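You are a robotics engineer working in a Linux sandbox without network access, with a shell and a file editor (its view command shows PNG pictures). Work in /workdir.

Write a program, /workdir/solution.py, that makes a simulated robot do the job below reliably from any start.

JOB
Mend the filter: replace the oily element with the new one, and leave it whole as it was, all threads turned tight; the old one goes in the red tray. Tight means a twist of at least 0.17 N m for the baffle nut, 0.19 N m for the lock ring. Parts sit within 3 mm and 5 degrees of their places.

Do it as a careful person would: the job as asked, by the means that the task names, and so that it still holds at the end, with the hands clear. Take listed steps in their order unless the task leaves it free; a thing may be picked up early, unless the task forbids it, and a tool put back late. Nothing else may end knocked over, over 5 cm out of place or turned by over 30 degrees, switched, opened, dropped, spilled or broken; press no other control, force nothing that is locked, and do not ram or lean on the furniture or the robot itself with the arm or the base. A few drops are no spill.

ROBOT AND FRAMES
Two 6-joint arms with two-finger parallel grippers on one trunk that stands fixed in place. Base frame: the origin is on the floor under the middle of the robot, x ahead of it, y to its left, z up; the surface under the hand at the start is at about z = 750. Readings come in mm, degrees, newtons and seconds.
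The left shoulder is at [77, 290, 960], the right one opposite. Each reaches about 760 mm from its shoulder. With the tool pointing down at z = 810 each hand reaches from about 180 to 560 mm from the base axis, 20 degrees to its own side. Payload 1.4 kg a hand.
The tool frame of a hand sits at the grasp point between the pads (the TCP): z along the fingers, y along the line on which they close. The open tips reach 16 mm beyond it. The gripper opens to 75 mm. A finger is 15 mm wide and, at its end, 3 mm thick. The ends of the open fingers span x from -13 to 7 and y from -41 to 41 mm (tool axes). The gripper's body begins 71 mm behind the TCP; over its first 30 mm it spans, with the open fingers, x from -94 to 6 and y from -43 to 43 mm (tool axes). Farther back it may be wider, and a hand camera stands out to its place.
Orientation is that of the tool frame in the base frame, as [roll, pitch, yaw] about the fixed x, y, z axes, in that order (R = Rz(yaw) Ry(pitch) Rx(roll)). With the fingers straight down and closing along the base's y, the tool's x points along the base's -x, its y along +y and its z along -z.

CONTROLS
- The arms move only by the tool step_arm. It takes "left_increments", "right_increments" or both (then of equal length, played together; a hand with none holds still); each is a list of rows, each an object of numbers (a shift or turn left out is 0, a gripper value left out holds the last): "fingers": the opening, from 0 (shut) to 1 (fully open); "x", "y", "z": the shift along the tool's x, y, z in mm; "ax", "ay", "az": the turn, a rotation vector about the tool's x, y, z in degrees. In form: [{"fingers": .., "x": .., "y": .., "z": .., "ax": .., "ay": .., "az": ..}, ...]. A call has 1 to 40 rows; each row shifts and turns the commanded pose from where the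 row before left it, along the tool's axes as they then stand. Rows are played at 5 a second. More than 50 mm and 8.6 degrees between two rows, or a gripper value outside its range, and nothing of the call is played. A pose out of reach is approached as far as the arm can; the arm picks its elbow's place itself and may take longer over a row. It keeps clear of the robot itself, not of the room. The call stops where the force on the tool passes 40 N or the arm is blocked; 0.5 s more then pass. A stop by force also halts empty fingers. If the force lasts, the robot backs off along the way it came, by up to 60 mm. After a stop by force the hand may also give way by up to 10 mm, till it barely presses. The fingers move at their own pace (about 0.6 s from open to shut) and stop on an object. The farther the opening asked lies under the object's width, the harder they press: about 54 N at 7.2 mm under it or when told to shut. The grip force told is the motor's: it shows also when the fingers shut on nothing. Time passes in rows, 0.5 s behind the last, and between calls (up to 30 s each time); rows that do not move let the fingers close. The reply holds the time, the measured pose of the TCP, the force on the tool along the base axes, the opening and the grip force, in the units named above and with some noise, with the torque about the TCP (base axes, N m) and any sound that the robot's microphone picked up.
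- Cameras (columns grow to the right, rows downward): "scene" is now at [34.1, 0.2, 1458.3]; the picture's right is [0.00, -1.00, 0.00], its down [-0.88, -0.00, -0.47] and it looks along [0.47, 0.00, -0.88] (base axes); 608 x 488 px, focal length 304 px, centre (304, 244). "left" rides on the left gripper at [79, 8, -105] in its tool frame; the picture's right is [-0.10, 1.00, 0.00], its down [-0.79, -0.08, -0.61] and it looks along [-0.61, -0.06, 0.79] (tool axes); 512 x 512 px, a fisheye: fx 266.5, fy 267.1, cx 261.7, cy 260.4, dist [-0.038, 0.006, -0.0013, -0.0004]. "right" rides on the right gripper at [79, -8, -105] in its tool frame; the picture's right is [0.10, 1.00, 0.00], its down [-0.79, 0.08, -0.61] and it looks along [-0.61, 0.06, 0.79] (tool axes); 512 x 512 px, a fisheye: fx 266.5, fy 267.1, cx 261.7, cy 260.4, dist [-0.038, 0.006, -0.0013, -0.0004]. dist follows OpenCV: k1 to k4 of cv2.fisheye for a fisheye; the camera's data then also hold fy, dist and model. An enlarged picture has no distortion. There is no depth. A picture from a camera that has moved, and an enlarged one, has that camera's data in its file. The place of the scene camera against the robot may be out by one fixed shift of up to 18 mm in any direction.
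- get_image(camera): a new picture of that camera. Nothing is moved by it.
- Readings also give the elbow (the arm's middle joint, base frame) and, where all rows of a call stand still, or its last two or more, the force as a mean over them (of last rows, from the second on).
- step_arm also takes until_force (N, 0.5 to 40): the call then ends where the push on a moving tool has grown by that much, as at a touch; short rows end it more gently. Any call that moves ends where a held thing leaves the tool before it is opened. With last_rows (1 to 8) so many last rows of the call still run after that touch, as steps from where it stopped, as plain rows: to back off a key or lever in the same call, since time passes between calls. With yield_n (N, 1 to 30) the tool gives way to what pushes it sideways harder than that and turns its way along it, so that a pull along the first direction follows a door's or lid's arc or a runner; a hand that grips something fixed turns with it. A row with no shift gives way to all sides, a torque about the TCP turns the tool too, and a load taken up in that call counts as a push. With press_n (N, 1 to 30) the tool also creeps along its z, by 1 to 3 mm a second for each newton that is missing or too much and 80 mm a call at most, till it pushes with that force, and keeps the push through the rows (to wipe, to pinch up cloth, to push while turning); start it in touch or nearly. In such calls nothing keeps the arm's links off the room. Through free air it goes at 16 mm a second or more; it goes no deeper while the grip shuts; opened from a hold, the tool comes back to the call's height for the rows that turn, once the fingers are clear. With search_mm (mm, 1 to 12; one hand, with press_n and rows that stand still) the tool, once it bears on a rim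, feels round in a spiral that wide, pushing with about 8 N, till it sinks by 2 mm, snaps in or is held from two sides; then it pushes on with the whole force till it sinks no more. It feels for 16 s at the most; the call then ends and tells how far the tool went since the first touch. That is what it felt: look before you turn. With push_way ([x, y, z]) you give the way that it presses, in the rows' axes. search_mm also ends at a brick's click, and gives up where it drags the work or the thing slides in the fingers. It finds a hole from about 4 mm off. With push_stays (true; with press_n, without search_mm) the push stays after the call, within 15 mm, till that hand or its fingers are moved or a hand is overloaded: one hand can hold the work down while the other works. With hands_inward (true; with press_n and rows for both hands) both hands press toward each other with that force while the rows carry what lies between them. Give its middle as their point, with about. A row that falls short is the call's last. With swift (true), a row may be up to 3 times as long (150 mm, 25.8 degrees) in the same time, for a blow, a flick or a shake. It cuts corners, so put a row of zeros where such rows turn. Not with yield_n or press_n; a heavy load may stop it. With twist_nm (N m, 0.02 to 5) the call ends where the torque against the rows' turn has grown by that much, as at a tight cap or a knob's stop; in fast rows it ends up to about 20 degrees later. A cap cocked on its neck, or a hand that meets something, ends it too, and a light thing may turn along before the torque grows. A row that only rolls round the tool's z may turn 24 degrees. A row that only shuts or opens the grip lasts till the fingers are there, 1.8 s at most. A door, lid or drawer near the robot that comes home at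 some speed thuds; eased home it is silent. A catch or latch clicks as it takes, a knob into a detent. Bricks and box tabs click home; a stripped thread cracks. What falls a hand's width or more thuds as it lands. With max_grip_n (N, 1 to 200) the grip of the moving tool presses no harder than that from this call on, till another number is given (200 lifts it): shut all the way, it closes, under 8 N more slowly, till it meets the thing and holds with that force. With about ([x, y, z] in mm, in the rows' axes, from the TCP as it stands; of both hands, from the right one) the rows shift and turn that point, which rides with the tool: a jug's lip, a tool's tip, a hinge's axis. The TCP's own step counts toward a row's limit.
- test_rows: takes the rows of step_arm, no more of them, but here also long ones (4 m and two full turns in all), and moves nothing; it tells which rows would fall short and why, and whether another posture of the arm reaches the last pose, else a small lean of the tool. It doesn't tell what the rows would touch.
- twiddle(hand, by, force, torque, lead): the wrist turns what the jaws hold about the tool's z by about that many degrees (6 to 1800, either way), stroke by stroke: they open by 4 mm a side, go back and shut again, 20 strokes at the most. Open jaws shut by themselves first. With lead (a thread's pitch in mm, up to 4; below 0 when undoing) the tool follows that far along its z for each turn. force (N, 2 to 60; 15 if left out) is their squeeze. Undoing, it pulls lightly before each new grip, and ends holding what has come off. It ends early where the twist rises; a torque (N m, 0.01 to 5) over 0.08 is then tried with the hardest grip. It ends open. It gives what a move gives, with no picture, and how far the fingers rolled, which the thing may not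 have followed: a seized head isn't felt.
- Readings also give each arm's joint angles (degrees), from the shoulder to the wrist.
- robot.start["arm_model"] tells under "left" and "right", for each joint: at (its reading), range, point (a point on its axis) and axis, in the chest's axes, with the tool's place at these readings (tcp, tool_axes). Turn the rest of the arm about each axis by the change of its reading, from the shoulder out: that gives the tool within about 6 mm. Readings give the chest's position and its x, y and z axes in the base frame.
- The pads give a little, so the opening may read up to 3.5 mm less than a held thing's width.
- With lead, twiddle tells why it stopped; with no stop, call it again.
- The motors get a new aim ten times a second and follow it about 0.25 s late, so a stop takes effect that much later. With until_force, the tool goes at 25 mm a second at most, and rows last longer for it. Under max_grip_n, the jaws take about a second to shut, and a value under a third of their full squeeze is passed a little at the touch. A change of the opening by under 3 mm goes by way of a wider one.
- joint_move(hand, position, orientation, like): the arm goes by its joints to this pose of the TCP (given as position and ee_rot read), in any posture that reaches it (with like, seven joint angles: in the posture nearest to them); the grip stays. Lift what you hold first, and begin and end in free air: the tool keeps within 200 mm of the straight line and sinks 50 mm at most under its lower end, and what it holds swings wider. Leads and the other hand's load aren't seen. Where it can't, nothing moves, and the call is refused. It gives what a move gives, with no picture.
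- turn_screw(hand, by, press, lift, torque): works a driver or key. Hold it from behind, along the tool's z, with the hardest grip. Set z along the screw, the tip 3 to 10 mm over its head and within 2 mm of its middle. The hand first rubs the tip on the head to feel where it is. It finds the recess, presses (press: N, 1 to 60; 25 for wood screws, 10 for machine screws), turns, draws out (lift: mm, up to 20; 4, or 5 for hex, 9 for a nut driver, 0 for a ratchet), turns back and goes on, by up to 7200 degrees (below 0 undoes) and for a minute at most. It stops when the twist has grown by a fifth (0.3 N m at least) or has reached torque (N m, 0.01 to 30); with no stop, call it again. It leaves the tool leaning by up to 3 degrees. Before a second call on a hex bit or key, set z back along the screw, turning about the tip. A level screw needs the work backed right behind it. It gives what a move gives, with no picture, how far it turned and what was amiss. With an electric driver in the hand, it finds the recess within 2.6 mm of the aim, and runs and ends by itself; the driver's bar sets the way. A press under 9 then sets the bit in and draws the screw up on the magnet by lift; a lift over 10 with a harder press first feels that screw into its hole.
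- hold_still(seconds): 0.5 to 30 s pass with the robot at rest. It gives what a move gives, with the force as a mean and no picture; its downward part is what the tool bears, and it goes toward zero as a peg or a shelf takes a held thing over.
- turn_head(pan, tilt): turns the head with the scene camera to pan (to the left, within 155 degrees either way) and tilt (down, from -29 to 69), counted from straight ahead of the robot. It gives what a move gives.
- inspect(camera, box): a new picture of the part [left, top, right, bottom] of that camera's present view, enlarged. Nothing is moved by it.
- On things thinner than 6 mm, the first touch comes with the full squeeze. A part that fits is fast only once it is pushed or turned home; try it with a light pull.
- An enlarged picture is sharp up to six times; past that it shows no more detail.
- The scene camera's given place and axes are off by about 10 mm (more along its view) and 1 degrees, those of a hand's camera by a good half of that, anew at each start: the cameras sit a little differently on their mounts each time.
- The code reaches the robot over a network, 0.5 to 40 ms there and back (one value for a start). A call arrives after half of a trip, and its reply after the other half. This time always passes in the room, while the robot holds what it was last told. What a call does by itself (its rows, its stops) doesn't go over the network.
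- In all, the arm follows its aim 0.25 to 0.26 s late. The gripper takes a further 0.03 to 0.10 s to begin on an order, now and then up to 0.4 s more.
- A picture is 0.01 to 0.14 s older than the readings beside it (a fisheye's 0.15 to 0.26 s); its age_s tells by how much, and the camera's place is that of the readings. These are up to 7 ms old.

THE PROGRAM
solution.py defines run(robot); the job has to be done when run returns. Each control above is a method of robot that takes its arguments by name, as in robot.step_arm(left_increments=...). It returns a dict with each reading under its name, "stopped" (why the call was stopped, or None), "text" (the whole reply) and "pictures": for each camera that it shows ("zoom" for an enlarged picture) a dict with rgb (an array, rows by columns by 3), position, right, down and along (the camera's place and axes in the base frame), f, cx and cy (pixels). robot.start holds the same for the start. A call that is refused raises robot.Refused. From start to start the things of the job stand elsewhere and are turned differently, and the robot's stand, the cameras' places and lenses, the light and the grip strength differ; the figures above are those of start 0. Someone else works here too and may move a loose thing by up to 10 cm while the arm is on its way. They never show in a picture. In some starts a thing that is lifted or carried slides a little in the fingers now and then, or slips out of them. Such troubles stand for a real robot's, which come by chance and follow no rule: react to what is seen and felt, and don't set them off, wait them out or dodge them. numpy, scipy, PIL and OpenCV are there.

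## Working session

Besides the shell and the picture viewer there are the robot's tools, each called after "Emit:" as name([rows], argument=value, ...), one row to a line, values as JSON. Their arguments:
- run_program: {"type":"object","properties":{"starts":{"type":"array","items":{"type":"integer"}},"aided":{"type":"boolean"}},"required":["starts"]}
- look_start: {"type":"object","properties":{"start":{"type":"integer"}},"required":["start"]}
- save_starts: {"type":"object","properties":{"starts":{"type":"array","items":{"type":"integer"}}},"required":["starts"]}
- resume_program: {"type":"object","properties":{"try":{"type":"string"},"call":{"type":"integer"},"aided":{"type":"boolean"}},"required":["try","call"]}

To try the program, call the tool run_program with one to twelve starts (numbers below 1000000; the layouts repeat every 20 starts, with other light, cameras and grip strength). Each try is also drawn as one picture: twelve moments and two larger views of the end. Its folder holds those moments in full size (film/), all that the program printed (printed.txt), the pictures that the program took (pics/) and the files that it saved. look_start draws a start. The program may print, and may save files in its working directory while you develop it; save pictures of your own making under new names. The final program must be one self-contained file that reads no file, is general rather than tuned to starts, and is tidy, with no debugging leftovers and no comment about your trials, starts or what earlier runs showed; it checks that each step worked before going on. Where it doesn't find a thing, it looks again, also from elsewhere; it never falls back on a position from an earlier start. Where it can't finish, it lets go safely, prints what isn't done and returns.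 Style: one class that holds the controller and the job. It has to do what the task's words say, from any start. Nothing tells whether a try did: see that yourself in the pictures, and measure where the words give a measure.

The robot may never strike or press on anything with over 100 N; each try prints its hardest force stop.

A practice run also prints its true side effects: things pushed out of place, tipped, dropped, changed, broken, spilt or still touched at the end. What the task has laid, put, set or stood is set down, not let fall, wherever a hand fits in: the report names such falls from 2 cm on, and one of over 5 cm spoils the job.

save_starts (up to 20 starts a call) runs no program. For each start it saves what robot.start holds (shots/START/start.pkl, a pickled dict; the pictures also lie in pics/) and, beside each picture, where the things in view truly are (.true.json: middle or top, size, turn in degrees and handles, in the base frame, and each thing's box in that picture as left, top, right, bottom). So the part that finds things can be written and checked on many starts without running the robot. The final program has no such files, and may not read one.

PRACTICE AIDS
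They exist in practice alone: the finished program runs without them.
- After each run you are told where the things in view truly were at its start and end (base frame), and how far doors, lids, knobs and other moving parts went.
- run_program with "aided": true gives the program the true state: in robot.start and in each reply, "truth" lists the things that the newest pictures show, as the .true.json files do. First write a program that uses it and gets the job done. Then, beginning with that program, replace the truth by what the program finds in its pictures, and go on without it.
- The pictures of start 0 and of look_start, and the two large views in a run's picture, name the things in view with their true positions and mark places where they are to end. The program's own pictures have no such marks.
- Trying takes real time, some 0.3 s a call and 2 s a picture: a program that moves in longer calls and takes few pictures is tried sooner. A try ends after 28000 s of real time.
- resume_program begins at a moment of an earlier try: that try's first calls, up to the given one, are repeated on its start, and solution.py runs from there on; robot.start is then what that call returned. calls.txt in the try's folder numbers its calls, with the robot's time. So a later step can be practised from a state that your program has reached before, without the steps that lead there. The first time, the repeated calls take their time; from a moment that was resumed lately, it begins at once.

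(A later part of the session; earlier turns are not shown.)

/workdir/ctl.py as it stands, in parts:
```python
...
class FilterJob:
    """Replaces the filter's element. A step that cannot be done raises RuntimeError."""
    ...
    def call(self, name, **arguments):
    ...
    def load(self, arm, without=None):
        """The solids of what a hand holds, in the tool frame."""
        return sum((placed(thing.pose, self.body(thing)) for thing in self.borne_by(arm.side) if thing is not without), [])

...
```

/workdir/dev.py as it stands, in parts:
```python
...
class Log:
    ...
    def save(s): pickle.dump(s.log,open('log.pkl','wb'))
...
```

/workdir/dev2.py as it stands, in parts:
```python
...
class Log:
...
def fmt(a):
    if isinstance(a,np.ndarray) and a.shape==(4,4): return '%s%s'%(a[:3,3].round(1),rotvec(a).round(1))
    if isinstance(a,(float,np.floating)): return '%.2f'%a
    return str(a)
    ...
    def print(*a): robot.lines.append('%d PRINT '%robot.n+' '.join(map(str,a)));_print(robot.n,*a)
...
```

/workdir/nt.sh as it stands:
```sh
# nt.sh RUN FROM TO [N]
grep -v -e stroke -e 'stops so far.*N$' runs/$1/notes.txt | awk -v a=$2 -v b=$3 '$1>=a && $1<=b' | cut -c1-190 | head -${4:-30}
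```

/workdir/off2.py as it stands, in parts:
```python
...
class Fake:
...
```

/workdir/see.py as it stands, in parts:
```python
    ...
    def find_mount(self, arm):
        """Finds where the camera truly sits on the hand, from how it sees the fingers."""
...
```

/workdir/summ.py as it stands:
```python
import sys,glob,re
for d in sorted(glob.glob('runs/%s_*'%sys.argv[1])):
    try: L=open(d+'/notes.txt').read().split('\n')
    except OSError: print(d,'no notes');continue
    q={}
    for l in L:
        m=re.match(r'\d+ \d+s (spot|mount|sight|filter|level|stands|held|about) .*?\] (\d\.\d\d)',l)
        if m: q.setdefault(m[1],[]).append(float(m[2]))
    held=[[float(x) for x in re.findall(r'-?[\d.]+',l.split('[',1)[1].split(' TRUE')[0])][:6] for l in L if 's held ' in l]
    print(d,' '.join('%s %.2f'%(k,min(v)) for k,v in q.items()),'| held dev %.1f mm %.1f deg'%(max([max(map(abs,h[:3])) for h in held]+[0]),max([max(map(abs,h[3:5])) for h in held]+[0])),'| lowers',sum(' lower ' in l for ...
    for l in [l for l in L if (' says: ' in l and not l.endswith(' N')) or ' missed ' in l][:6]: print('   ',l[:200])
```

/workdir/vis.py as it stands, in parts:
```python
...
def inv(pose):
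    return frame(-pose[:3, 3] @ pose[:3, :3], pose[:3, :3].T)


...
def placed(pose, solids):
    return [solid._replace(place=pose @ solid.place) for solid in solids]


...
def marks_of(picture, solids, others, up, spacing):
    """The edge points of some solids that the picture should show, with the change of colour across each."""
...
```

Emit:
run_program(starts=[201,203,204,205,206,207,210,214,217,211,202,219])

```text
start 201: the program ran to its end; ended at 1235 s after 566 calls; force stops 0; side effects: none; picture: runs/030_start201/film.png
truly, at the start (base frame, mm): filter head middle [366.0, 65.0, 812.0], turned -44.0 degrees; new element middle [364.0, 214.0, 772.0], turned -1.0 degrees; baffle middle [366.0, 65.0, 849.0], turned -44.0 degrees; filter bowl middle [366.0, 65.0, 843.0], turned -44.0 degrees; bowl guard middle [366.0, 65.0, 838.0], turned -44.0 degrees; baffle nut middle [366.0, 65.0, 859.0], turned -44.0 degrees; lock ring middle [366.0, 65.0, 813.0], turned -44.0 degrees; red tray top [549.0, -147.0, 763.0], turned -46.0 degrees; filter kit board middle [432.0, 46.0, 757.0], turned -46.0 degrees; scrap tray middle [549.0, -147.0, 771.0], turned -46.0 degrees; air filter leaflet middle [615.0, 304.0, 883.0], turned -45.0 degrees
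truly, at the end (base frame, mm): filter head middle [367.0, 65.0, 812.0], turned -44.0 degrees; new element middle [366.0, 65.0, 832.0], turned -23.0 degrees; baffle middle [366.0, 64.0, 849.0], turned -46.0 degrees; filter bowl middle [366.0, 65.0, 843.0], turned -45.0 degrees; bowl guard middle [367.0, 65.0, 838.0], turned -44.0 degrees; baffle nut middle [367.0, 65.0, 859.0], turned 129.0 degrees; lock ring middle [367.0, 65.0, 813.0], turned 171.0 degrees; oily element middle [548.0, -142.0, 776.0], turned -77.0 degrees; red tray top [549.0, -147.0, 763.0], turned -46.0 degrees; batch press air lever middle [329.0, 711.0, 794.0], turned to 0.0 degrees (shut 90.0, open 0.0); air filter leaflet middle [615.0, 304.0, 883.0], turned -45.0 degrees
truly, parts that move: batch press air lever turns from 90 (shut) to 0 (open) degrees: 0 at the start, 0 to 0 on the way, 0 at the end
471 The baffle nut is tight: 0.45 N m at the wrist.
560 The lock ring is tight: 0.42 N m at the wrist.
561 The filter has its new element and is closed tight; the oily one is in the red tray.

start 203: the program ran to its end; ended at 1173 s after 537 calls; force stops 0; side effects: none; picture: runs/030_start203/film.png
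truly, at the start (base frame, mm): filter head middle [434.0, 57.0, 812.0], turned -56.0 degrees; new element middle [355.0, 233.0, 772.0], turned -86.0 degrees; baffle middle [434.0, 57.0, 849.0], turned -56.0 degrees; filter bowl middle [434.0, 57.0, 843.0], turned -56.0 degrees; bowl guard middle [434.0, 57.0, 838.0], turned -56.0 degrees; baffle nut middle [434.0, 57.0, 859.0], turned -56.0 degrees; lock ring middle [434.0, 57.0, 813.0], turned -56.0 degrees; red tray top [544.0, -79.0, 763.0], turned -45.0 degrees; filter kit board middle [425.0, 112.0, 757.0], turned -45.0 degrees; air filter leaflet middle [617.0, 370.0, 883.0], turned -45.0 degrees; scrap tray middle [544.0, -79.0, 771.0], turned -45.0 degrees
truly, at the end (base frame, mm): filter head middle [434.0, 57.0, 812.0], turned -56.0 degrees; new element middle [434.0, 57.0, 832.0], turned -107.0 degrees; baffle middle [434.0, 57.0, 849.0], turned -55.0 degrees; filter bowl middle [434.0, 57.0, 843.0], turned -56.0 degrees; bowl guard middle [435.0, 58.0, 838.0], turned -56.0 degrees; baffle nut middle [434.0, 57.0, 859.0], turned 121.0 degrees; lock ring middle [434.0, 57.0, 813.0], turned 162.0 degrees; oily element middle [549.0, -79.0, 776.0], turned -36.0 degrees; red tray top [545.0, -79.0, 763.0], turned -45.0 degrees; air filter leaflet middle [617.0, 370.0, 883.0], turned -45.0 degrees; filter kit board middle [425.0, 112.0, 757.0], turned -45.0 degrees; batch press air lever middle [329.0, 782.0, 794.0], turned to 0.0 degrees (shut 90.0, open 0.0)
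truly, parts that move: batch press air lever turns from 90 (shut) to 0 (open) degrees: 0 at the start, 0 to 0 on the way, 0 at the end
446 The baffle nut is tight: 0.51 N m at the wrist.
531 The lock ring is tight: 0.42 N m at the wrist.
532 The filter has its new element and is closed tight; the oily one is in the red tray.

start 204: the program ran to its end; ended at 1175 s after 566 calls; force stops 0; side effects: none; picture: runs/030_start204/film.png
truly, at the start (base frame, mm): filter head middle [440.0, 68.0, 812.0], turned -52.0 degrees; new element middle [434.0, 261.0, 772.0], turned -135.0 degrees; baffle middle [440.0, 68.0, 849.0], turned -52.0 degrees; filter bowl middle [440.0, 68.0, 843.0], turned -52.0 degrees; bowl guard middle [440.0, 68.0, 838.0], turned -52.0 degrees; baffle nut middle [440.0, 68.0, 859.0], turned -52.0 degrees; lock ring middle [440.0, 68.0, 813.0], turned -52.0 degrees; red tray top [587.0, -91.0, 763.0], turned -44.0 degrees; filter kit board middle [464.0, 99.0, 757.0], turned -44.0 degrees; air filter leaflet middle [650.0, 339.0, 883.0], turned -45.0 degrees; scrap tray middle [587.0, -91.0, 771.0], turned -44.0 degrees
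truly, at the end (base frame, mm): filter head middle [440.0, 68.0, 812.0], turned -52.0 degrees; new element middle [441.0, 67.0, 832.0], turned -165.0 degrees; baffle middle [440.0, 68.0, 849.0], turned -52.0 degrees; filter bowl middle [440.0, 68.0, 843.0], turned -53.0 degrees; bowl guard middle [441.0, 68.0, 838.0], turned -53.0 degrees; baffle nut middle [440.0, 68.0, 859.0], turned 111.0 degrees; lock ring middle [440.0, 68.0, 813.0], turned 165.0 degrees; oily element middle [589.0, -90.0, 776.0], turned -50.0 degrees; red tray top [587.0, -91.0, 763.0], turned -44.0 degrees; batch press air lever middle [365.0, 746.0, 794.0], turned to 0.0 degrees (shut 90.0, open 0.0); air filter leaflet middle [650.0, 339.0, 883.0], turned -45.0 degrees; batch press trigger middle [28.0, 697.0, 785.0], slid to -0.0 (shut 0.0, open 3.0); filter kit board middle [465.0, 99.0, 757.0], turned -44.0 degrees
truly, parts that move: batch press air lever turns from 90 (shut) to 0 (open) degrees: 0 at the start, 0 to 0 on the way, 0 at the end; batch press trigger slides from 0 (shut) to 3 (open) mm: -0 at the start, -0 to -0 on the way, -0 at the end
473 The baffle nut is tight: 0.42 N m at the wrist.
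560 The lock ring is tight: 0.43 N m at the wrist.
561 The filter has its new element and is closed tight; the oily one is in the red tray.

start 205: the program ran to its end; ended at 1111 s after 521 calls; force stops 0; side effects: none; picture: runs/030_start205/film.png
truly, at the start (base frame, mm): filter head middle [353.0, 146.0, 812.0], turned -54.0 degrees; new element middle [265.0, 288.0, 772.0], turned 54.0 degrees; baffle middle [353.0, 146.0, 849.0], turned -54.0 degrees; filter bowl middle [353.0, 146.0, 843.0], turned -54.0 degrees; bowl guard middle [353.0, 146.0, 838.0], turned -54.0 degrees; baffle nut middle [353.0, 146.0, 859.0], turned -54.0 degrees; lock ring middle [353.0, 146.0, 813.0], turned -54.0 degrees; red tray top [522.0, -96.0, 763.0], turned -43.0 degrees; filter kit board middle [397.0, 92.0, 757.0], turned -43.0 degrees; scrap tray middle [522.0, -96.0, 771.0], turned -43.0 degrees; air filter leaflet middle [580.0, 339.0, 883.0], turned -45.0 degrees
truly, at the end (base frame, mm): filter head middle [353.0, 146.0, 812.0], turned -54.0 degrees; new element middle [353.0, 146.0, 832.0], turned 30.0 degrees; baffle middle [352.0, 147.0, 849.0], turned -54.0 degrees; filter bowl middle [353.0, 146.0, 843.0], turned -55.0 degrees; bowl guard middle [353.0, 146.0, 838.0], turned -55.0 degrees; baffle nut middle [353.0, 146.0, 859.0], turned 105.0 degrees; lock ring middle [353.0, 146.0, 813.0], turned 163.0 degrees; oily element middle [525.0, -100.0, 776.0], turned -67.0 degrees; red tray top [522.0, -96.0, 763.0], turned -43.0 degrees; air filter leaflet middle [580.0, 339.0, 883.0], turned -45.0 degrees; batch press air lever middle [294.0, 746.0, 794.0], turned to 0.0 degrees (shut 90.0, open 0.0); filter kit board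 middle [397.0, 92.0, 757.0], turned -43.0 degrees
truly, parts that move: batch press air lever turns from 90 (shut) to 0 (open) degrees: 0 at the start, 0 to 0 on the way, 0 at the end
430 The baffle nut is tight: 0.46 N m at the wrist.
515 The lock ring is tight: 0.42 N m at the wrist.
516 The filter has its new element and is closed tight; the oily one is in the red tray.

start 206: the program ran to its end; ended at 1158 s after 531 calls; force stops 0; side effects: none; picture: runs/030_start206/film.png
truly, at the start (base frame, mm): filter head middle [445.0, 95.0, 812.0], turned -13.0 degrees; new element middle [395.0, 264.0, 772.0], turned -36.0 degrees; filter bowl middle [445.0, 95.0, 843.0], turned -13.0 degrees; bowl guard middle [445.0, 95.0, 838.0], turned -13.0 degrees; baffle nut middle [445.0, 95.0, 859.0], turned -13.0 degrees; lock ring middle [445.0, 95.0, 813.0], turned -13.0 degrees; red tray top [545.0, -49.0, 763.0], turned -45.0 degrees; filter kit board middle [424.0, 141.0, 757.0], turned -45.0 degrees; air filter leaflet middle [565.0, 400.0, 883.0], turned -44.0 degrees; scrap tray middle [545.0, -49.0, 771.0], turned -45.0 degrees
truly, at the end (base frame, mm): filter head middle [446.0, 95.0, 812.0], turned -13.0 degrees; new element middle [446.0, 94.0, 832.0], turned -58.0 degrees; baffle middle [445.0, 94.0, 849.0], turned -40.0 degrees; filter bowl middle [446.0, 94.0, 843.0], turned -17.0 degrees; bowl guard middle [446.0, 94.0, 838.0], turned -17.0 degrees; baffle nut middle [446.0, 95.0, 859.0], turned 156.0 degrees; lock ring middle [446.0, 95.0, 813.0], turned -157.0 degrees; oily element middle [549.0, -48.0, 776.0], turned -20.0 degrees; red tray top [546.0, -49.0, 763.0], turned -45.0 degrees; air filter leaflet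 middle [565.0, 400.0, 883.0], turned -44.0 degrees; filter kit board middle [424.0, 141.0, 757.0], turned -45.0 degrees
431 The baffle nut is tight: 0.45 N m at the wrist.
525 The lock ring is tight: 0.47 N m at the wrist.
526 The filter has its new element and is closed tight; the oily one is in the red tray.

start 207: the program ran to its end; ended at 1138 s after 525 calls; force stops 0; side effects: none; picture: runs/030_start207/film.png
truly, at the start (base frame, mm): filter head middle [409.0, -25.0, 812.0], turned -64.0 degrees; new element middle [316.0, 165.0, 772.0], turned 15.0 degrees; baffle middle [409.0, -25.0, 849.0], turned -64.0 degrees; filter bowl middle [409.0, -25.0, 843.0], turned -64.0 degrees; bowl guard middle [409.0, -25.0, 838.0], turned -64.0 degrees; baffle nut middle [409.0, -25.0, 859.0], turned -64.0 degrees; lock ring middle [409.0, -25.0, 813.0], turned -64.0 degrees; red tray top [550.0, -205.0, 763.0], turned -45.0 degrees; filter kit board middle [430.0, -14.0, 757.0], turned -45.0 degrees; scrap tray middle [550.0, -205.0, 771.0], turned -45.0 degrees; air filter leaflet middle [544.0, 304.0, 883.0], turned -45.0 degrees
truly, at the end (base frame, mm): filter head middle [409.0, -25.0, 812.0], turned -64.0 degrees; new element middle [408.0, -25.0, 832.0], turned -6.0 degrees; baffle middle [409.0, -25.0, 849.0], turned -66.0 degrees; filter bowl middle [408.0, -25.0, 843.0], turned -65.0 degrees; bowl guard middle [409.0, -25.0, 838.0], turned -64.0 degrees; baffle nut middle [409.0, -25.0, 859.0], turned 114.0 degrees; lock ring middle [409.0, -25.0, 813.0], turned 154.0 degrees; oily element middle [555.0, -201.0, 776.0], turned -67.0 degrees; red tray top [551.0, -205.0, 763.0], turned -45.0 degrees; air filter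 leaflet middle [544.0, 304.0, 883.0], turned -45.0 degrees; batch press air lever middle [258.0, 711.0, 794.0], turned to 0.0 degrees (shut 90.0, open 0.0); scrap tray middle [551.0, -205.0, 771.0], turned -45.0 degrees; piping chart middle [664.0, 466.0, 867.0], turned -45.0 degrees
truly, parts that move: batch press air lever turns from 90 (shut) to 0 (open) degrees: 0 at the start, 0 to 0 on the way, 0 at the end
431 The baffle nut is tight: 0.43 N m at the wrist.
519 The lock ring is tight: 0.47 N m at the wrist.
520 The filter has its new element and is closed tight; the oily one is in the red tray.

start 210: the program ran to its end; ended at 1188 s after 574 calls; force stops 0; side effects: none; picture: runs/030_start210/film.png
truly, at the start (base frame, mm): filter head middle [354.0, 40.0, 812.0], turned -47.0 degrees; new element middle [224.0, 228.0, 772.0], turned 149.0 degrees; baffle middle [354.0, 40.0, 849.0], turned -47.0 degrees; filter bowl middle [354.0, 40.0, 843.0], turned -47.0 degrees; bowl guard middle [354.0, 40.0, 838.0], turned -47.0 degrees; baffle nut middle [354.0, 40.0, 859.0], turned -47.0 degrees; lock ring middle [354.0, 40.0, 813.0], turned -47.0 degrees; red tray top [497.0, -159.0, 763.0], turned -44.0 degrees; filter kit board middle [373.0, 30.0, 757.0], turned -44.0 degrees; air filter leaflet middle [522.0, 288.0, 883.0], turned -46.0 degrees; scrap tray middle [497.0, -159.0, 771.0], turned -44.0 degrees
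truly, at the end (base frame, mm): filter head middle [354.0, 39.0, 812.0], turned -47.0 degrees; new element middle [354.0, 40.0, 832.0], turned 155.0 degrees; baffle middle [355.0, 40.0, 849.0], turned -47.0 degrees; filter bowl middle [354.0, 39.0, 843.0], turned -47.0 degrees; bowl guard middle [354.0, 39.0, 838.0], turned -47.0 degrees; baffle nut middle [354.0, 39.0, 859.0], turned 142.0 degrees; lock ring middle [354.0, 39.0, 813.0], turned 166.0 degrees; oily element middle [496.0, -159.0, 776.0], turned -89.0 degrees; red tray top [497.0, -159.0, 763.0], turned -44.0 degrees; air filter leaflet middle [522.0, 288.0, 883.0], turned -46.0 degrees; batch press air lever middle [258.0, 711.0, 794.0], turned to 0.0 degrees (shut 90.0, open 0.0); scrap tray middle [497.0, -159.0, 771.0], turned -44.0 degrees; piping chart middle [664.0, 466.0, 867.0], turned -45.0 degrees
truly, parts that move: batch press air lever turns from 90 (shut) to 0 (open) degrees: 0 at the start, 0 to 0 on the way, 0 at the end
467 The baffle nut is tight: 0.46 N m at the wrist.
568 The lock ring is tight: 0.73 N m at the wrist.
569 The filter has its new element and is closed tight; the oily one is in the red tray.

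start 214: the program ran to its end; ended at 542 s after 232 calls; force stops 0; side effects: none; picture: runs/030_start214/film.png
truly, at the start (base frame, mm): filter head middle [399.0, 91.0, 812.0], turned -35.0 degrees; new element middle [496.0, 143.0, 772.0], turned 130.0 degrees; baffle middle [399.0, 91.0, 849.0], turned -35.0 degrees; filter bowl middle [399.0, 91.0, 843.0], turned -35.0 degrees; bowl guard middle [399.0, 91.0, 838.0], turned -35.0 degrees; baffle nut middle [399.0, 91.0, 859.0], turned -35.0 degrees; lock ring middle [399.0, 91.0, 813.0], turned -35.0 degrees; red tray top [607.0, -109.0, 763.0], turned -44.0 degrees; filter kit board middle [484.0, 80.0, 757.0], turned -44.0 degrees; air filter leaflet middle [650.0, 339.0, 883.0], turned -45.0 degrees; scrap tray middle [607.0, -109.0, 771.0], turned -44.0 degrees
truly, at the end (base frame, mm): filter head middle [399.0, 90.0, 812.0], turned -35.0 degrees; new element middle [496.0, 143.0, 772.0], turned 130.0 degrees; baffle middle [460.0, -53.0, 763.0], turned -45.0 degrees; filter bowl middle [358.0, 261.0, 789.0], turned -11.0 degrees; bowl guard middle [358.0, 261.0, 784.0], turned -10.0 degrees; baffle nut middle [460.0, 236.0, 765.0], turned -154.0 degrees; lock ring middle [358.0, 261.0, 769.0], turned -157.0 degrees; oily element middle [399.0, 90.0, 832.0], turned -35.0 degrees; red tray top [607.0, -109.0, 763.0], turned -44.0 degrees; filter kit board middle [484.0, 80.0, 757.0], turned -44.0 degrees; scrap tray middle [607.0, -109.0, 771.0], turned -44.0 degrees; air filter leaflet middle [650.0, 339.0, 883.0], turned -45.0 degrees; batch press air lever middle [365.0, 746.0, 794.0], turned to 0.0 degrees (shut 90.0, open 0.0)
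truly, parts that move: batch press air lever turns from 90 (shut) to 0 (open) degrees: 0 at the start, 0 to 0 on the way, 0 at the end
232 EXC error("OpenCV(4.12.0) /io/opencv/modules/imgproc/src/imgwarp.cpp:1713: error: (-215:Assertion failed) dst.cols < SHRT_MAX && dst.rows < SHRT_MAX && src.cols < SHRT_MAX && src.rows < SHRT_MAX in function 'remap'\n") [('calibrate', 911), ('find_mount', 896), ('refine', 288), ('find_edges', 239), ('responses', 227), ('<genexpr>', 227)]

start 217: the program ran to its end; ended at 287 s after 149 calls; force stops 0; side effects: none; picture: runs/030_start217/film.png
truly, at the start (base frame, mm): filter head middle [427.0, 54.0, 812.0], turned -52.0 degrees; new element middle [487.0, 139.0, 772.0], turned 12.0 degrees; filter bowl middle [427.0, 54.0, 843.0], turned -52.0 degrees; bowl guard middle [427.0, 54.0, 838.0], turned -52.0 degrees; baffle nut middle [427.0, 54.0, 859.0], turned -52.0 degrees; lock ring middle [427.0, 54.0, 813.0], turned -52.0 degrees; red tray top [551.0, -61.0, 763.0], turned -43.0 degrees; filter kit board middle [423.0, 126.0, 757.0], turned -43.0 degrees; scrap tray middle [551.0, -61.0, 771.0], turned -43.0 degrees; air filter leaflet middle [598.0, 363.0, 883.0], turned -45.0 degrees
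truly, at the end (base frame, mm): filter head middle [427.0, 54.0, 812.0], turned -52.0 degrees; new element middle [487.0, 139.0, 772.0], turned 13.0 degrees; baffle middle [427.0, 54.0, 849.0], turned -52.0 degrees; filter bowl middle [466.0, 235.0, 792.0], turned -35.0 degrees; bowl guard middle [466.0, 236.0, 791.0], turned -35.0 degrees; baffle nut middle [427.0, 54.0, 859.0], turned -52.0 degrees; lock ring middle [470.0, 244.0, 784.0], turned 124.0 degrees; oily element middle [427.0, 54.0, 832.0], turned -52.0 degrees; red tray top [551.0, -61.0, 763.0], turned -43.0 degrees; air filter leaflet middle [598.0, 363.0, 883.0], turned -45.0 degrees; filter kit board middle [423.0, 126.0, 757.0], turned -43.0 degrees; batch press air lever middle [329.0, 782.0, 794.0], turned to 0.0 degrees (shut 90.0, open 0.0)
truly, parts that move: batch press air lever turns from 90 (shut) to 0 (open) degrees: 0 at the start, 0 to 0 on the way, 0 at the end
100 Trying again: the left hand fell short (stopped in row 14 (left hand): the held thing left the tool; the commanded pose is now the measured one).
145 Stopped: the bowl was not found. Not done: take off the bowl with its guard and ring; unscrew the baffle nut; take off the baffle nut; take off the baffle; put the oily element in the red tray; put in the new element; put the baffle back; put the baffle nut back; tighten the baffle nut; put back the bowl with its guard and ring; tighten the lock ring.

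start 211: the program ran to its end; ended at 1130 s after 571 calls; force stops 0; side effects: none; picture: runs/030_start211/film.png
truly, at the start (base frame, mm): filter head middle [372.0, 254.0, 812.0], turned -21.0 degrees; new element middle [202.0, 387.0, 772.0], turned 72.0 degrees; baffle middle [372.0, 254.0, 849.0], turned -21.0 degrees; filter bowl middle [372.0, 254.0, 843.0], turned -21.0 degrees; bowl guard middle [372.0, 254.0, 838.0], turned -21.0 degrees; baffle nut middle [372.0, 254.0, 859.0], turned -21.0 degrees; lock ring middle [372.0, 254.0, 813.0], turned -21.0 degrees; red tray top [483.0, 5.0, 763.0], turned -43.0 degrees; filter kit board middle [357.0, 193.0, 757.0], turned -43.0 degrees; scrap tray middle [483.0, 5.0, 771.0], turned -43.0 degrees; air filter leaflet middle [544.0, 445.0, 883.0], turned -45.0 degrees
truly, at the end (base frame, mm): filter head middle [372.0, 254.0, 812.0], turned -21.0 degrees; new element middle [372.0, 255.0, 832.0], turned 34.0 degrees; baffle middle [371.0, 254.0, 849.0], turned -22.0 degrees; filter bowl middle [372.0, 254.0, 843.0], turned -21.0 degrees; bowl guard middle [372.0, 254.0, 838.0], turned -21.0 degrees; baffle nut middle [372.0, 254.0, 859.0], turned 159.0 degrees; lock ring middle [372.0, 254.0, 813.0], turned -157.0 degrees; oily element middle [481.0, 6.0, 776.0], turned 28.0 degrees; red tray top [483.0, 5.0, 763.0], turned -43.0 degrees; air filter leaflet middle [544.0, 445.0, 883.0], turned -45.0 degrees; filter kit board middle [358.0, 193.0, 757.0], turned -43.0 degrees
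279 Trying again: the left hand has no room for the new element.
480 The baffle nut is tight: 0.42 N m at the wrist.
565 The lock ring is tight: 0.42 N m at the wrist.
566 The filter has its new element and is closed tight; the oily one is in the red tray.

start 202: the program ran to its end; ended at 1101 s after 572 calls; force stops 0; side effects: none; picture: runs/030_start202/film.png
truly, at the start (base frame, mm): filter head middle [310.0, 142.0, 812.0], turned -42.0 degrees; new element middle [209.0, 258.0, 772.0], turned 43.0 degrees; baffle middle [310.0, 142.0, 849.0], turned -42.0 degrees; filter bowl middle [310.0, 142.0, 843.0], turned -42.0 degrees; bowl guard middle [310.0, 142.0, 838.0], turned -42.0 degrees; baffle nut middle [310.0, 142.0, 859.0], turned -42.0 degrees; lock ring middle [310.0, 142.0, 813.0], turned -42.0 degrees; red tray top [448.0, -56.0, 763.0], turned -45.0 degrees; scrap tray middle [448.0, -56.0, 771.0], turned -45.0 degrees; filter kit board middle [329.0, 135.0, 757.0], turned -45.0 degrees; air filter leaflet middle [509.0, 410.0, 883.0], turned -45.0 degrees
truly, at the end (base frame, mm): filter head middle [310.0, 142.0, 812.0], turned -42.0 degrees; new element middle [310.0, 143.0, 832.0], turned -23.0 degrees; baffle middle [310.0, 143.0, 849.0], turned -43.0 degrees; filter bowl middle [309.0, 142.0, 843.0], turned -42.0 degrees; bowl guard middle [310.0, 142.0, 838.0], turned -42.0 degrees; baffle nut middle [310.0, 142.0, 859.0], turned 131.0 degrees; lock ring middle [310.0, 142.0, 813.0], turned 171.0 degrees; oily element middle [448.0, -54.0, 776.0], turned 21.0 degrees; red tray top [448.0, -56.0, 763.0], turned -45.0 degrees; air filter leaflet middle [509.0, 410.0, 883.0], turned -45.0 degrees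; filter kit board middle [329.0, 135.0, 757.0], turned -45.0 degrees; piping chart middle [628.0, 572.0, 867.0], turned -45.0 degrees
475 The baffle nut is tight: 0.45 N m at the wrist.
566 The lock ring is tight: 0.48 N m at the wrist.
567 The filter has its new element and is closed tight; the oily one is in the red tray.

start 219: the program ran to its end; ended at 1137 s after 525 calls; force stops 0; side effects: none; picture: runs/030_start219/film.png
truly, at the start (base frame, mm): filter head middle [435.0, 264.0, 812.0], turned -61.0 degrees; new element middle [324.0, 152.0, 772.0], turned -107.0 degrees; filter bowl middle [435.0, 264.0, 843.0], turned -61.0 degrees; bowl guard middle [435.0, 264.0, 838.0], turned -61.0 degrees; baffle nut middle [435.0, 264.0, 859.0], turned -61.0 degrees; lock ring middle [435.0, 264.0, 813.0], turned -61.0 degrees; red tray top [548.0, -10.0, 763.0], turned -46.0 degrees; filter kit board middle [430.0, 182.0, 757.0], turned -46.0 degrees; scrap tray middle [548.0, -10.0, 771.0], turned -46.0 degrees; air filter leaflet middle [615.0, 445.0, 883.0], turned -45.0 degrees
truly, at the end (base frame, mm): filter head middle [435.0, 263.0, 812.0], turned -61.0 degrees; new element middle [435.0, 264.0, 832.0], turned -82.0 degrees; baffle middle [435.0, 264.0, 849.0], turned -61.0 degrees; filter bowl middle [435.0, 263.0, 843.0], turned -59.0 degrees; bowl guard middle [435.0, 264.0, 838.0], turned -59.0 degrees; baffle nut middle [435.0, 263.0, 859.0], turned 104.0 degrees; lock ring middle [435.0, 263.0, 813.0], turned 154.0 degrees; oily element middle [555.0, -12.0, 776.0], turned -62.0 degrees; red tray top [548.0, -10.0, 763.0], turned -46.0 degrees; filter kit board middle [430.0, 182.0, 757.0], turned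 -46.0 degrees; air filter leaflet middle [615.0, 445.0, 883.0], turned -45.0 degrees
432 The baffle nut is tight: 0.43 N m at the wrist.
519 The lock ring is tight: 0.44 N m at the wrist.
520 The filter has its new element and is closed tight; the oily one is in the red tray.
```

```bash
cd /workdir; python3 summ.py 030 | cut -c1-200; sh nt.sh 030_start217 88 150; sh nt.sh 030_start214 218 240; python3 - <<'E'
import pickle,cv2,numpy as np
from PIL import Image
L=pickle.load(open('runs/030_start217/log.pkl','rb'))
for i in range(93,106):
    n,k,r,_=L[i];print(i,n,len(k.get('left_increments',[])),[r.get(x) for x in('clock','left_position','left_finger_gap','left_gripper_force')])
print([l for l in L[100][2]['text'].split('\n') if not l.startswith(('left_','right_','chest','head'))])
ims=[cv2.resize(cv2.imdecode(r['pictures']['zoom']['rgb'],1),(400,400)) for i,(n,k,r,_) in enumerate(L) if 96<=i<=112 and 'zoom' in r.get('pictures',{})][:4]
L=pickle.load(open('runs/030_start214/log.pkl','rb'))
ims+=[cv2.resize(cv2.imdecode(r['pictures']['zoom']['rgb'],1),(400,400)) for i,(n,k,r,_) in enumerate(L) if i>=227 and 'zoom' in r.get('pictures',{})]
ims=(ims+[ims[0]*0]*6)[:6]
Image.fromarray(np.vstack([np.hstack(ims[:3]),np.hstack(ims[3:])])).save('v/a.png')
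E
```

```text
runs/030_start201 spot 0.75 mount 0.85 sight 0.83 filter 0.78 level 0.75 held 0.63 stands 0.70 | held dev 2.2 mm 1.7 deg | lowers 8
runs/030_start202 spot 0.79 mount 0.98 sight 0.82 filter 0.80 level 0.75 held 0.64 stands 0.74 | held dev 0.9 mm 1.0 deg | lowers 8
    470 step_arm says: left hand out of reach, approached as far as the arm can: row 1 (row 1: the arm can't take that pose from this posture; short by 0.0 mm and 4.0 degrees)
runs/030_start203 spot 0.71 mount 0.98 sight 0.87 filter 0.75 level 0.64 held 0.67 stands 0.65 | held dev 0.9 mm 2.0 deg | lowers 9
runs/030_start204 spot 0.06 mount 0.95 sight 0.84 filter 0.76 level 0.71 held 0.67 stands 0.80 | held dev 1.8 mm 2.7 deg | lowers 9
runs/030_start205 spot 0.76 mount 0.98 sight 0.84 filter 0.76 level 0.72 held 0.69 stands 0.78 | held dev 2.7 mm 1.4 deg | lowers 7
runs/030_start206 spot 0.68 mount 0.97 sight 0.87 filter 0.75 level 0.77 held 0.61 stands 0.59 | held dev 1.7 mm 1.5 deg | lowers 9
    438 968s missed bowl 45.60
runs/030_start207 spot 0.76 mount 0.96 sight 0.86 filter 0.78 level 0.75 held 0.62 stands 0.68 | held dev 1.4 mm 1.9 deg | lowers 8
runs/030_start210 spot 0.76 mount 0.94 sight 0.87 filter 0.79 level 0.47 held 0.63 stands 0.67 | held dev 1.5 mm 1.9 deg | lowers 10
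runs/030_start211 spot 0.66 mount 0.89 sight 0.85 filter 0.81 level 0.79 held 0.57 stands 0.67 | held dev 1.5 mm 1.3 deg | lowers 8
runs/030_start214 spot 0.67 mount 0.98 sight 0.81 filter 0.76 level 0.74 held 0.78 stands 0.76 | held dev 0.8 mm 1.0 deg | lowers 0
runs/030_start217 spot 0.15 mount 0.93 sight 0.84 filter 0.77 level 0.76 held 0.78 stands 0.01 about 0.08 | held dev 0.4 mm 0.6 deg | lowers 0
    99 step_arm says: heard: thud | stopped in row 14 (left hand): the held thing left the tool; the commanded pose is now the measured one
runs/030_start219 spot 0.78 mount 0.98 sight 0.84 filter 0.76 level 0.72 held 0.63 stands 0.74 | held dev 1.2 mm 0.9 deg | lowers 8
    94 217s missed bowl 45.30
92 217s filter left [-1.  -0.5 -0.9][0.  0.  0.1] 0.85
92 217s level bowl [ 0.   0.  54.2][0.1 0.1 0. ] 0.85
94 222s grip bowl [-0.2 -0.1 -0.9][ 0.1 -0.2  0.2] 41.00
98 228s held bowl [0.2 0.4 0.1][0.2 0.6 0. ] 0.78
99 step_arm says: heard: thud | stopped in row 14 (left hand): the held thing left the tool; the commanded pose is now the measured one
100 PRINT Trying again: the left hand fell short (stopped in row 14 (left hand): the held thing left the tool; the commanded pose is now the measured one).
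104 235s stands bowl [423.2 212.5 759. ][ 0. -0. -0.] 0.01
107 238s about bowl [471.6 246.3 759.3][-0.  0.  0.] 0.26
110 242s about bowl [455.1 218.3 758.4][-0. -0. -0.] 0.37
117 247s spot bowl [458.2 226.  759. ][-0.  -0.  -1.7] 0.16
119 247s spot bowl [458.4 226.  759. ][-0.  -0.  -0.6] 0.15
124 253s about bowl [270.7   4.1 759.6][ 0.  0. -0.] 0.14
129 258s about bowl [185.7 200.5 759.1][ 0.1 -0.1 -0. ] 0.17
133 263s about bowl [470.9 252.4 758.8][ 0. -0. -0.] 0.23
136 266s about bowl [456.4 220.7 759.6][0. 0. 0.] 0.24
139 272s about bowl None 0
142 276s about bowl [452.2 215.3 757.9][-0.  0. -0.] 0.26
145 280s about bowl [671.7 -95.6 759.5][ 0.  0. -0.] 0.08
145 PRINT Stopped: the bowl was not found. Not done: take off the bowl with its guard and ring; unscrew the baffle nut; take off the baffle nut; take off the baffle; put the oily element in 
222 528s stands baffle [483.3 -44.  762.1][0.1 0.1 0. ] 0.93
222 528s STEP put the oily element in the red tray
232 PRINT EXC error("OpenCV(4.12.0) /io/opencv/modules/imgproc/src/imgwarp.cpp:1713: error: (-215:Assertion failed) dst.cols < SHRT_MAX && dst.rows < SHRT_MAX && src.cols < SHRT_MAX && src.r
93 step_arm 7 [219.6, [426.9, 49.9, 882.5], 66.0, 0.0]
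94 step_arm 1 [221.7, [426.9, 49.9, 882.3], 41.0, 20.7]
95 step_arm 6 [223.5, [426.9, 50.4, 890.3], 41.0, 20.8]
96 step_arm 13 [226.6, [425.5, 53.1, 956.0], 41.0, 21.6]
97 hold_still 0 [227.6, [425.6, 53.1, 956.0], 41.0, 21.1]
98 inspect 0 [None, None, None, None]
99 step_arm 19 [231.1, [414.4, 227.8, 960.3], 13.9, 0.0]
100 joint_move 0 [231.8, [414.6, 228.8, 960.2], 0.1, 31.2]
101 joint_move 0 [232.5, [414.5, 228.3, 960.2], 0.1, 31.1]
102 step_arm 1 [233.6, [414.6, 228.7, 960.2], 74.0, 0.0]
103 hold_still 0 [234.7, [414.6, 228.7, 960.2], 74.0, 0.0]
104 inspect 0 [None, None, None, None]
105 step_arm 6 [236.6, [358.6, 240.3, 957.6], 74.0, 0.1]
['clock: 231.8']
```

View /workdir/v/a.png

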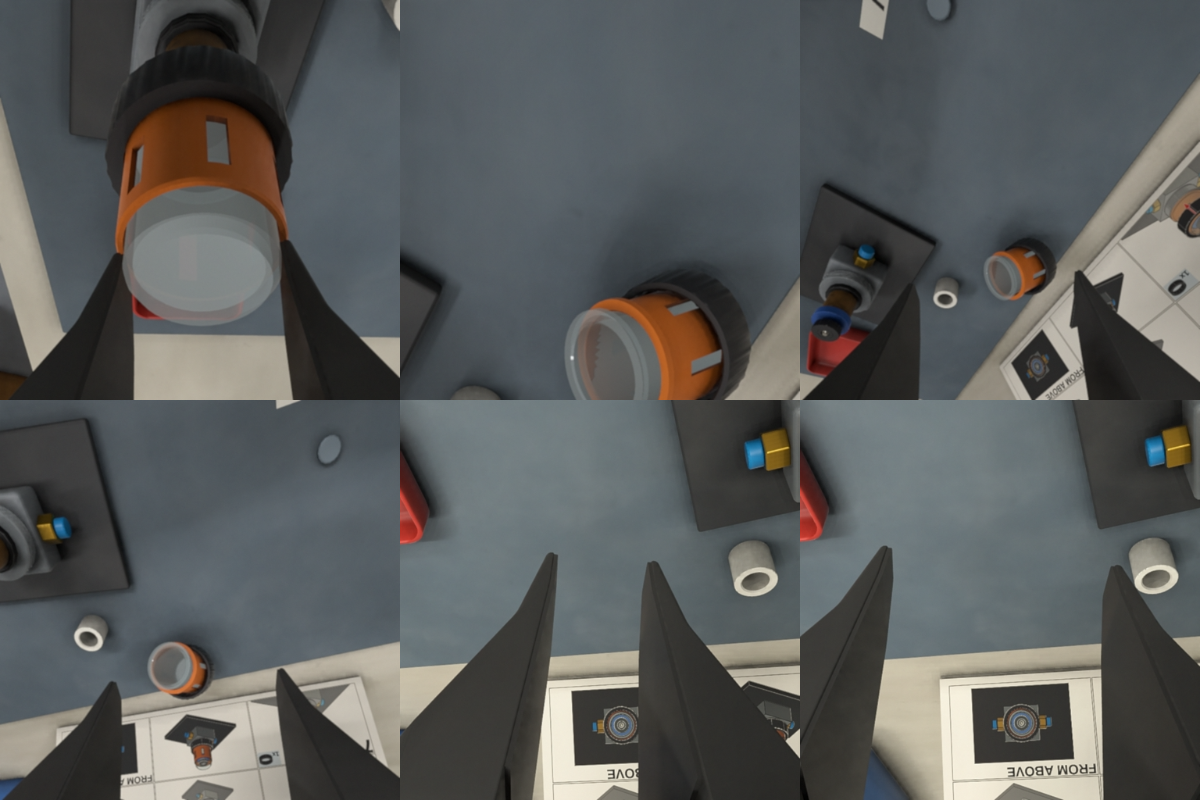

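```bash
cd /workdir; grep -h -B1 -A2 'level .* 0.47' runs/030_start210/notes.txt | cut -c1-150; sh nt.sh 030_start211 268 292; grep -h 'spot' runs/030_start204/notes.txt | cut -c1-150; cat > an32.py <<'E'
exec(open('off2.py').read())
import time
old=marks_in
def new(picture, pose, solids, others, apart):
    to_camera = inv(picture['pose'])
    solids = placed(to_camera @ pose, solids)
    spacing = apart * np.linalg.norm(solids[0].place[:3, 3]) / picture['f']
    return marks_of(picture, solids, placed(to_camera, others), to_camera[:3, 2], spacing)
for d in sorted(glob.glob('runs/030*'))[:8]:
    L=load(d);i=[i for i,(n,k,r,_) in enumerate(L) if n=='inspect' and k['camera']!='scene'][0];side=L[i][1]['camera'];o=d[5:]
    for marks_in in(old,new):
        R=Fake(L);R.last=9999;J=FilterJob(R);R.n=i-4;J.call(L[i-3][0]);arm=J.arms[side];m0=arm.mount;t=time.time();J.find_mount(arm)
        o+=' | %s %s %.0fs'%(fmt(inv(m0)@arm.mount),R.lines[-1][-4:],time.time()-t)
    print(o)
print(J.arms['left'].limits.T)
E
python3 an32.py
```

```text
353 705s filter left [-0.2  1.2  0.4][ 0.  0. -0.] 0.82
353 705s level baffle [ 0.  -0.1 86.3][ 0.5  0.1 -0. ] 0.47
353 705s STEP put the baffle nut back
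357 711s stands baffle nut [403.9 167.6 760. ][ 0.2  0.1 -0. ] 0.80
270 587s stands new element [196.6 372.1 761.1][ 0.1  0.3 11.6] 0.67
279 PRINT Trying again: the left hand has no room for the new element.
287 595s stands new element [196.6 372.2 761. ][ 0.2  0.2 11.6] 0.73
9 9s spot head [460.9  82.4 759. ][  0.   0. 125.] 0.89
11 9s spot tray [617.2 -80.5 759. ][ -0.  -0. 136.] 0.79
13 9s spot new element [454.2 282.4 759. ][ 0.   0.  -2.7] 0.48
15 9s spot new element [541.5 -38.3 759. ][ 0. -0. -0.] 0.06
20 22s spot new element [450.6 282.9 759. ][-0.   0.  18.8] 0.92
030_start201 | [-3.6 -3.9 -1.7][-0.5 -0.9 -0.5] 0.98 9s | [-3.6 -3.8 -1.7][-0.4 -0.8 -0.5] 0.98 1s
030_start202 | [0.3 1.2 6.4][-0.3 -0.5  0.2] 0.98 9s | [0.2 1.3 6.4][-0.3 -0.5  0.2] 0.98 1s
030_start203 | [ 7.1 -9.1 -1.8][ 0.3 -0.2  0.1] 0.98 6s | [ 7.1 -9.1 -1.8][ 0.3 -0.1  0.1] 0.97 1s
030_start204 | [ 2.1 -3.1 -6.5][-0.2  0.3 -0.4] 0.95 9s | [ 2.1 -3.1 -6.5][-0.2  0.3 -0.3] 0.95 1s
030_start205 | [-2.4 -1.5 -1.3][-0.1 -0.1 -0.5] 0.98 14s | [-2.4 -1.5 -1.3][-0.1 -0.1 -0.4] 0.98 1s
030_start206 | [-2.3 -2.9  3.5][-0.   0.4  0.3] 0.97 11s | [-2.3 -2.9  3.5][-0.   0.4  0.3] 0.96 1s
030_start207 | [1.2 2.9 3.6][-0.1 -0.4 -0.2] 0.96 11s | [1.2 2.9 3.6][-0.1 -0.3 -0.2] 0.95 1s
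030_start210 | [ 2.2 -2.1  5.2][-0.3 -0.   0.1] 0.96 10s | [ 2.2 -2.1  5.2][-0.3 -0.   0.1] 0.96 1s
[[-148.  -88.    2.  -88.    2. -118.]
 [ 173.  118.  175.   88.  178.  118.]]
```

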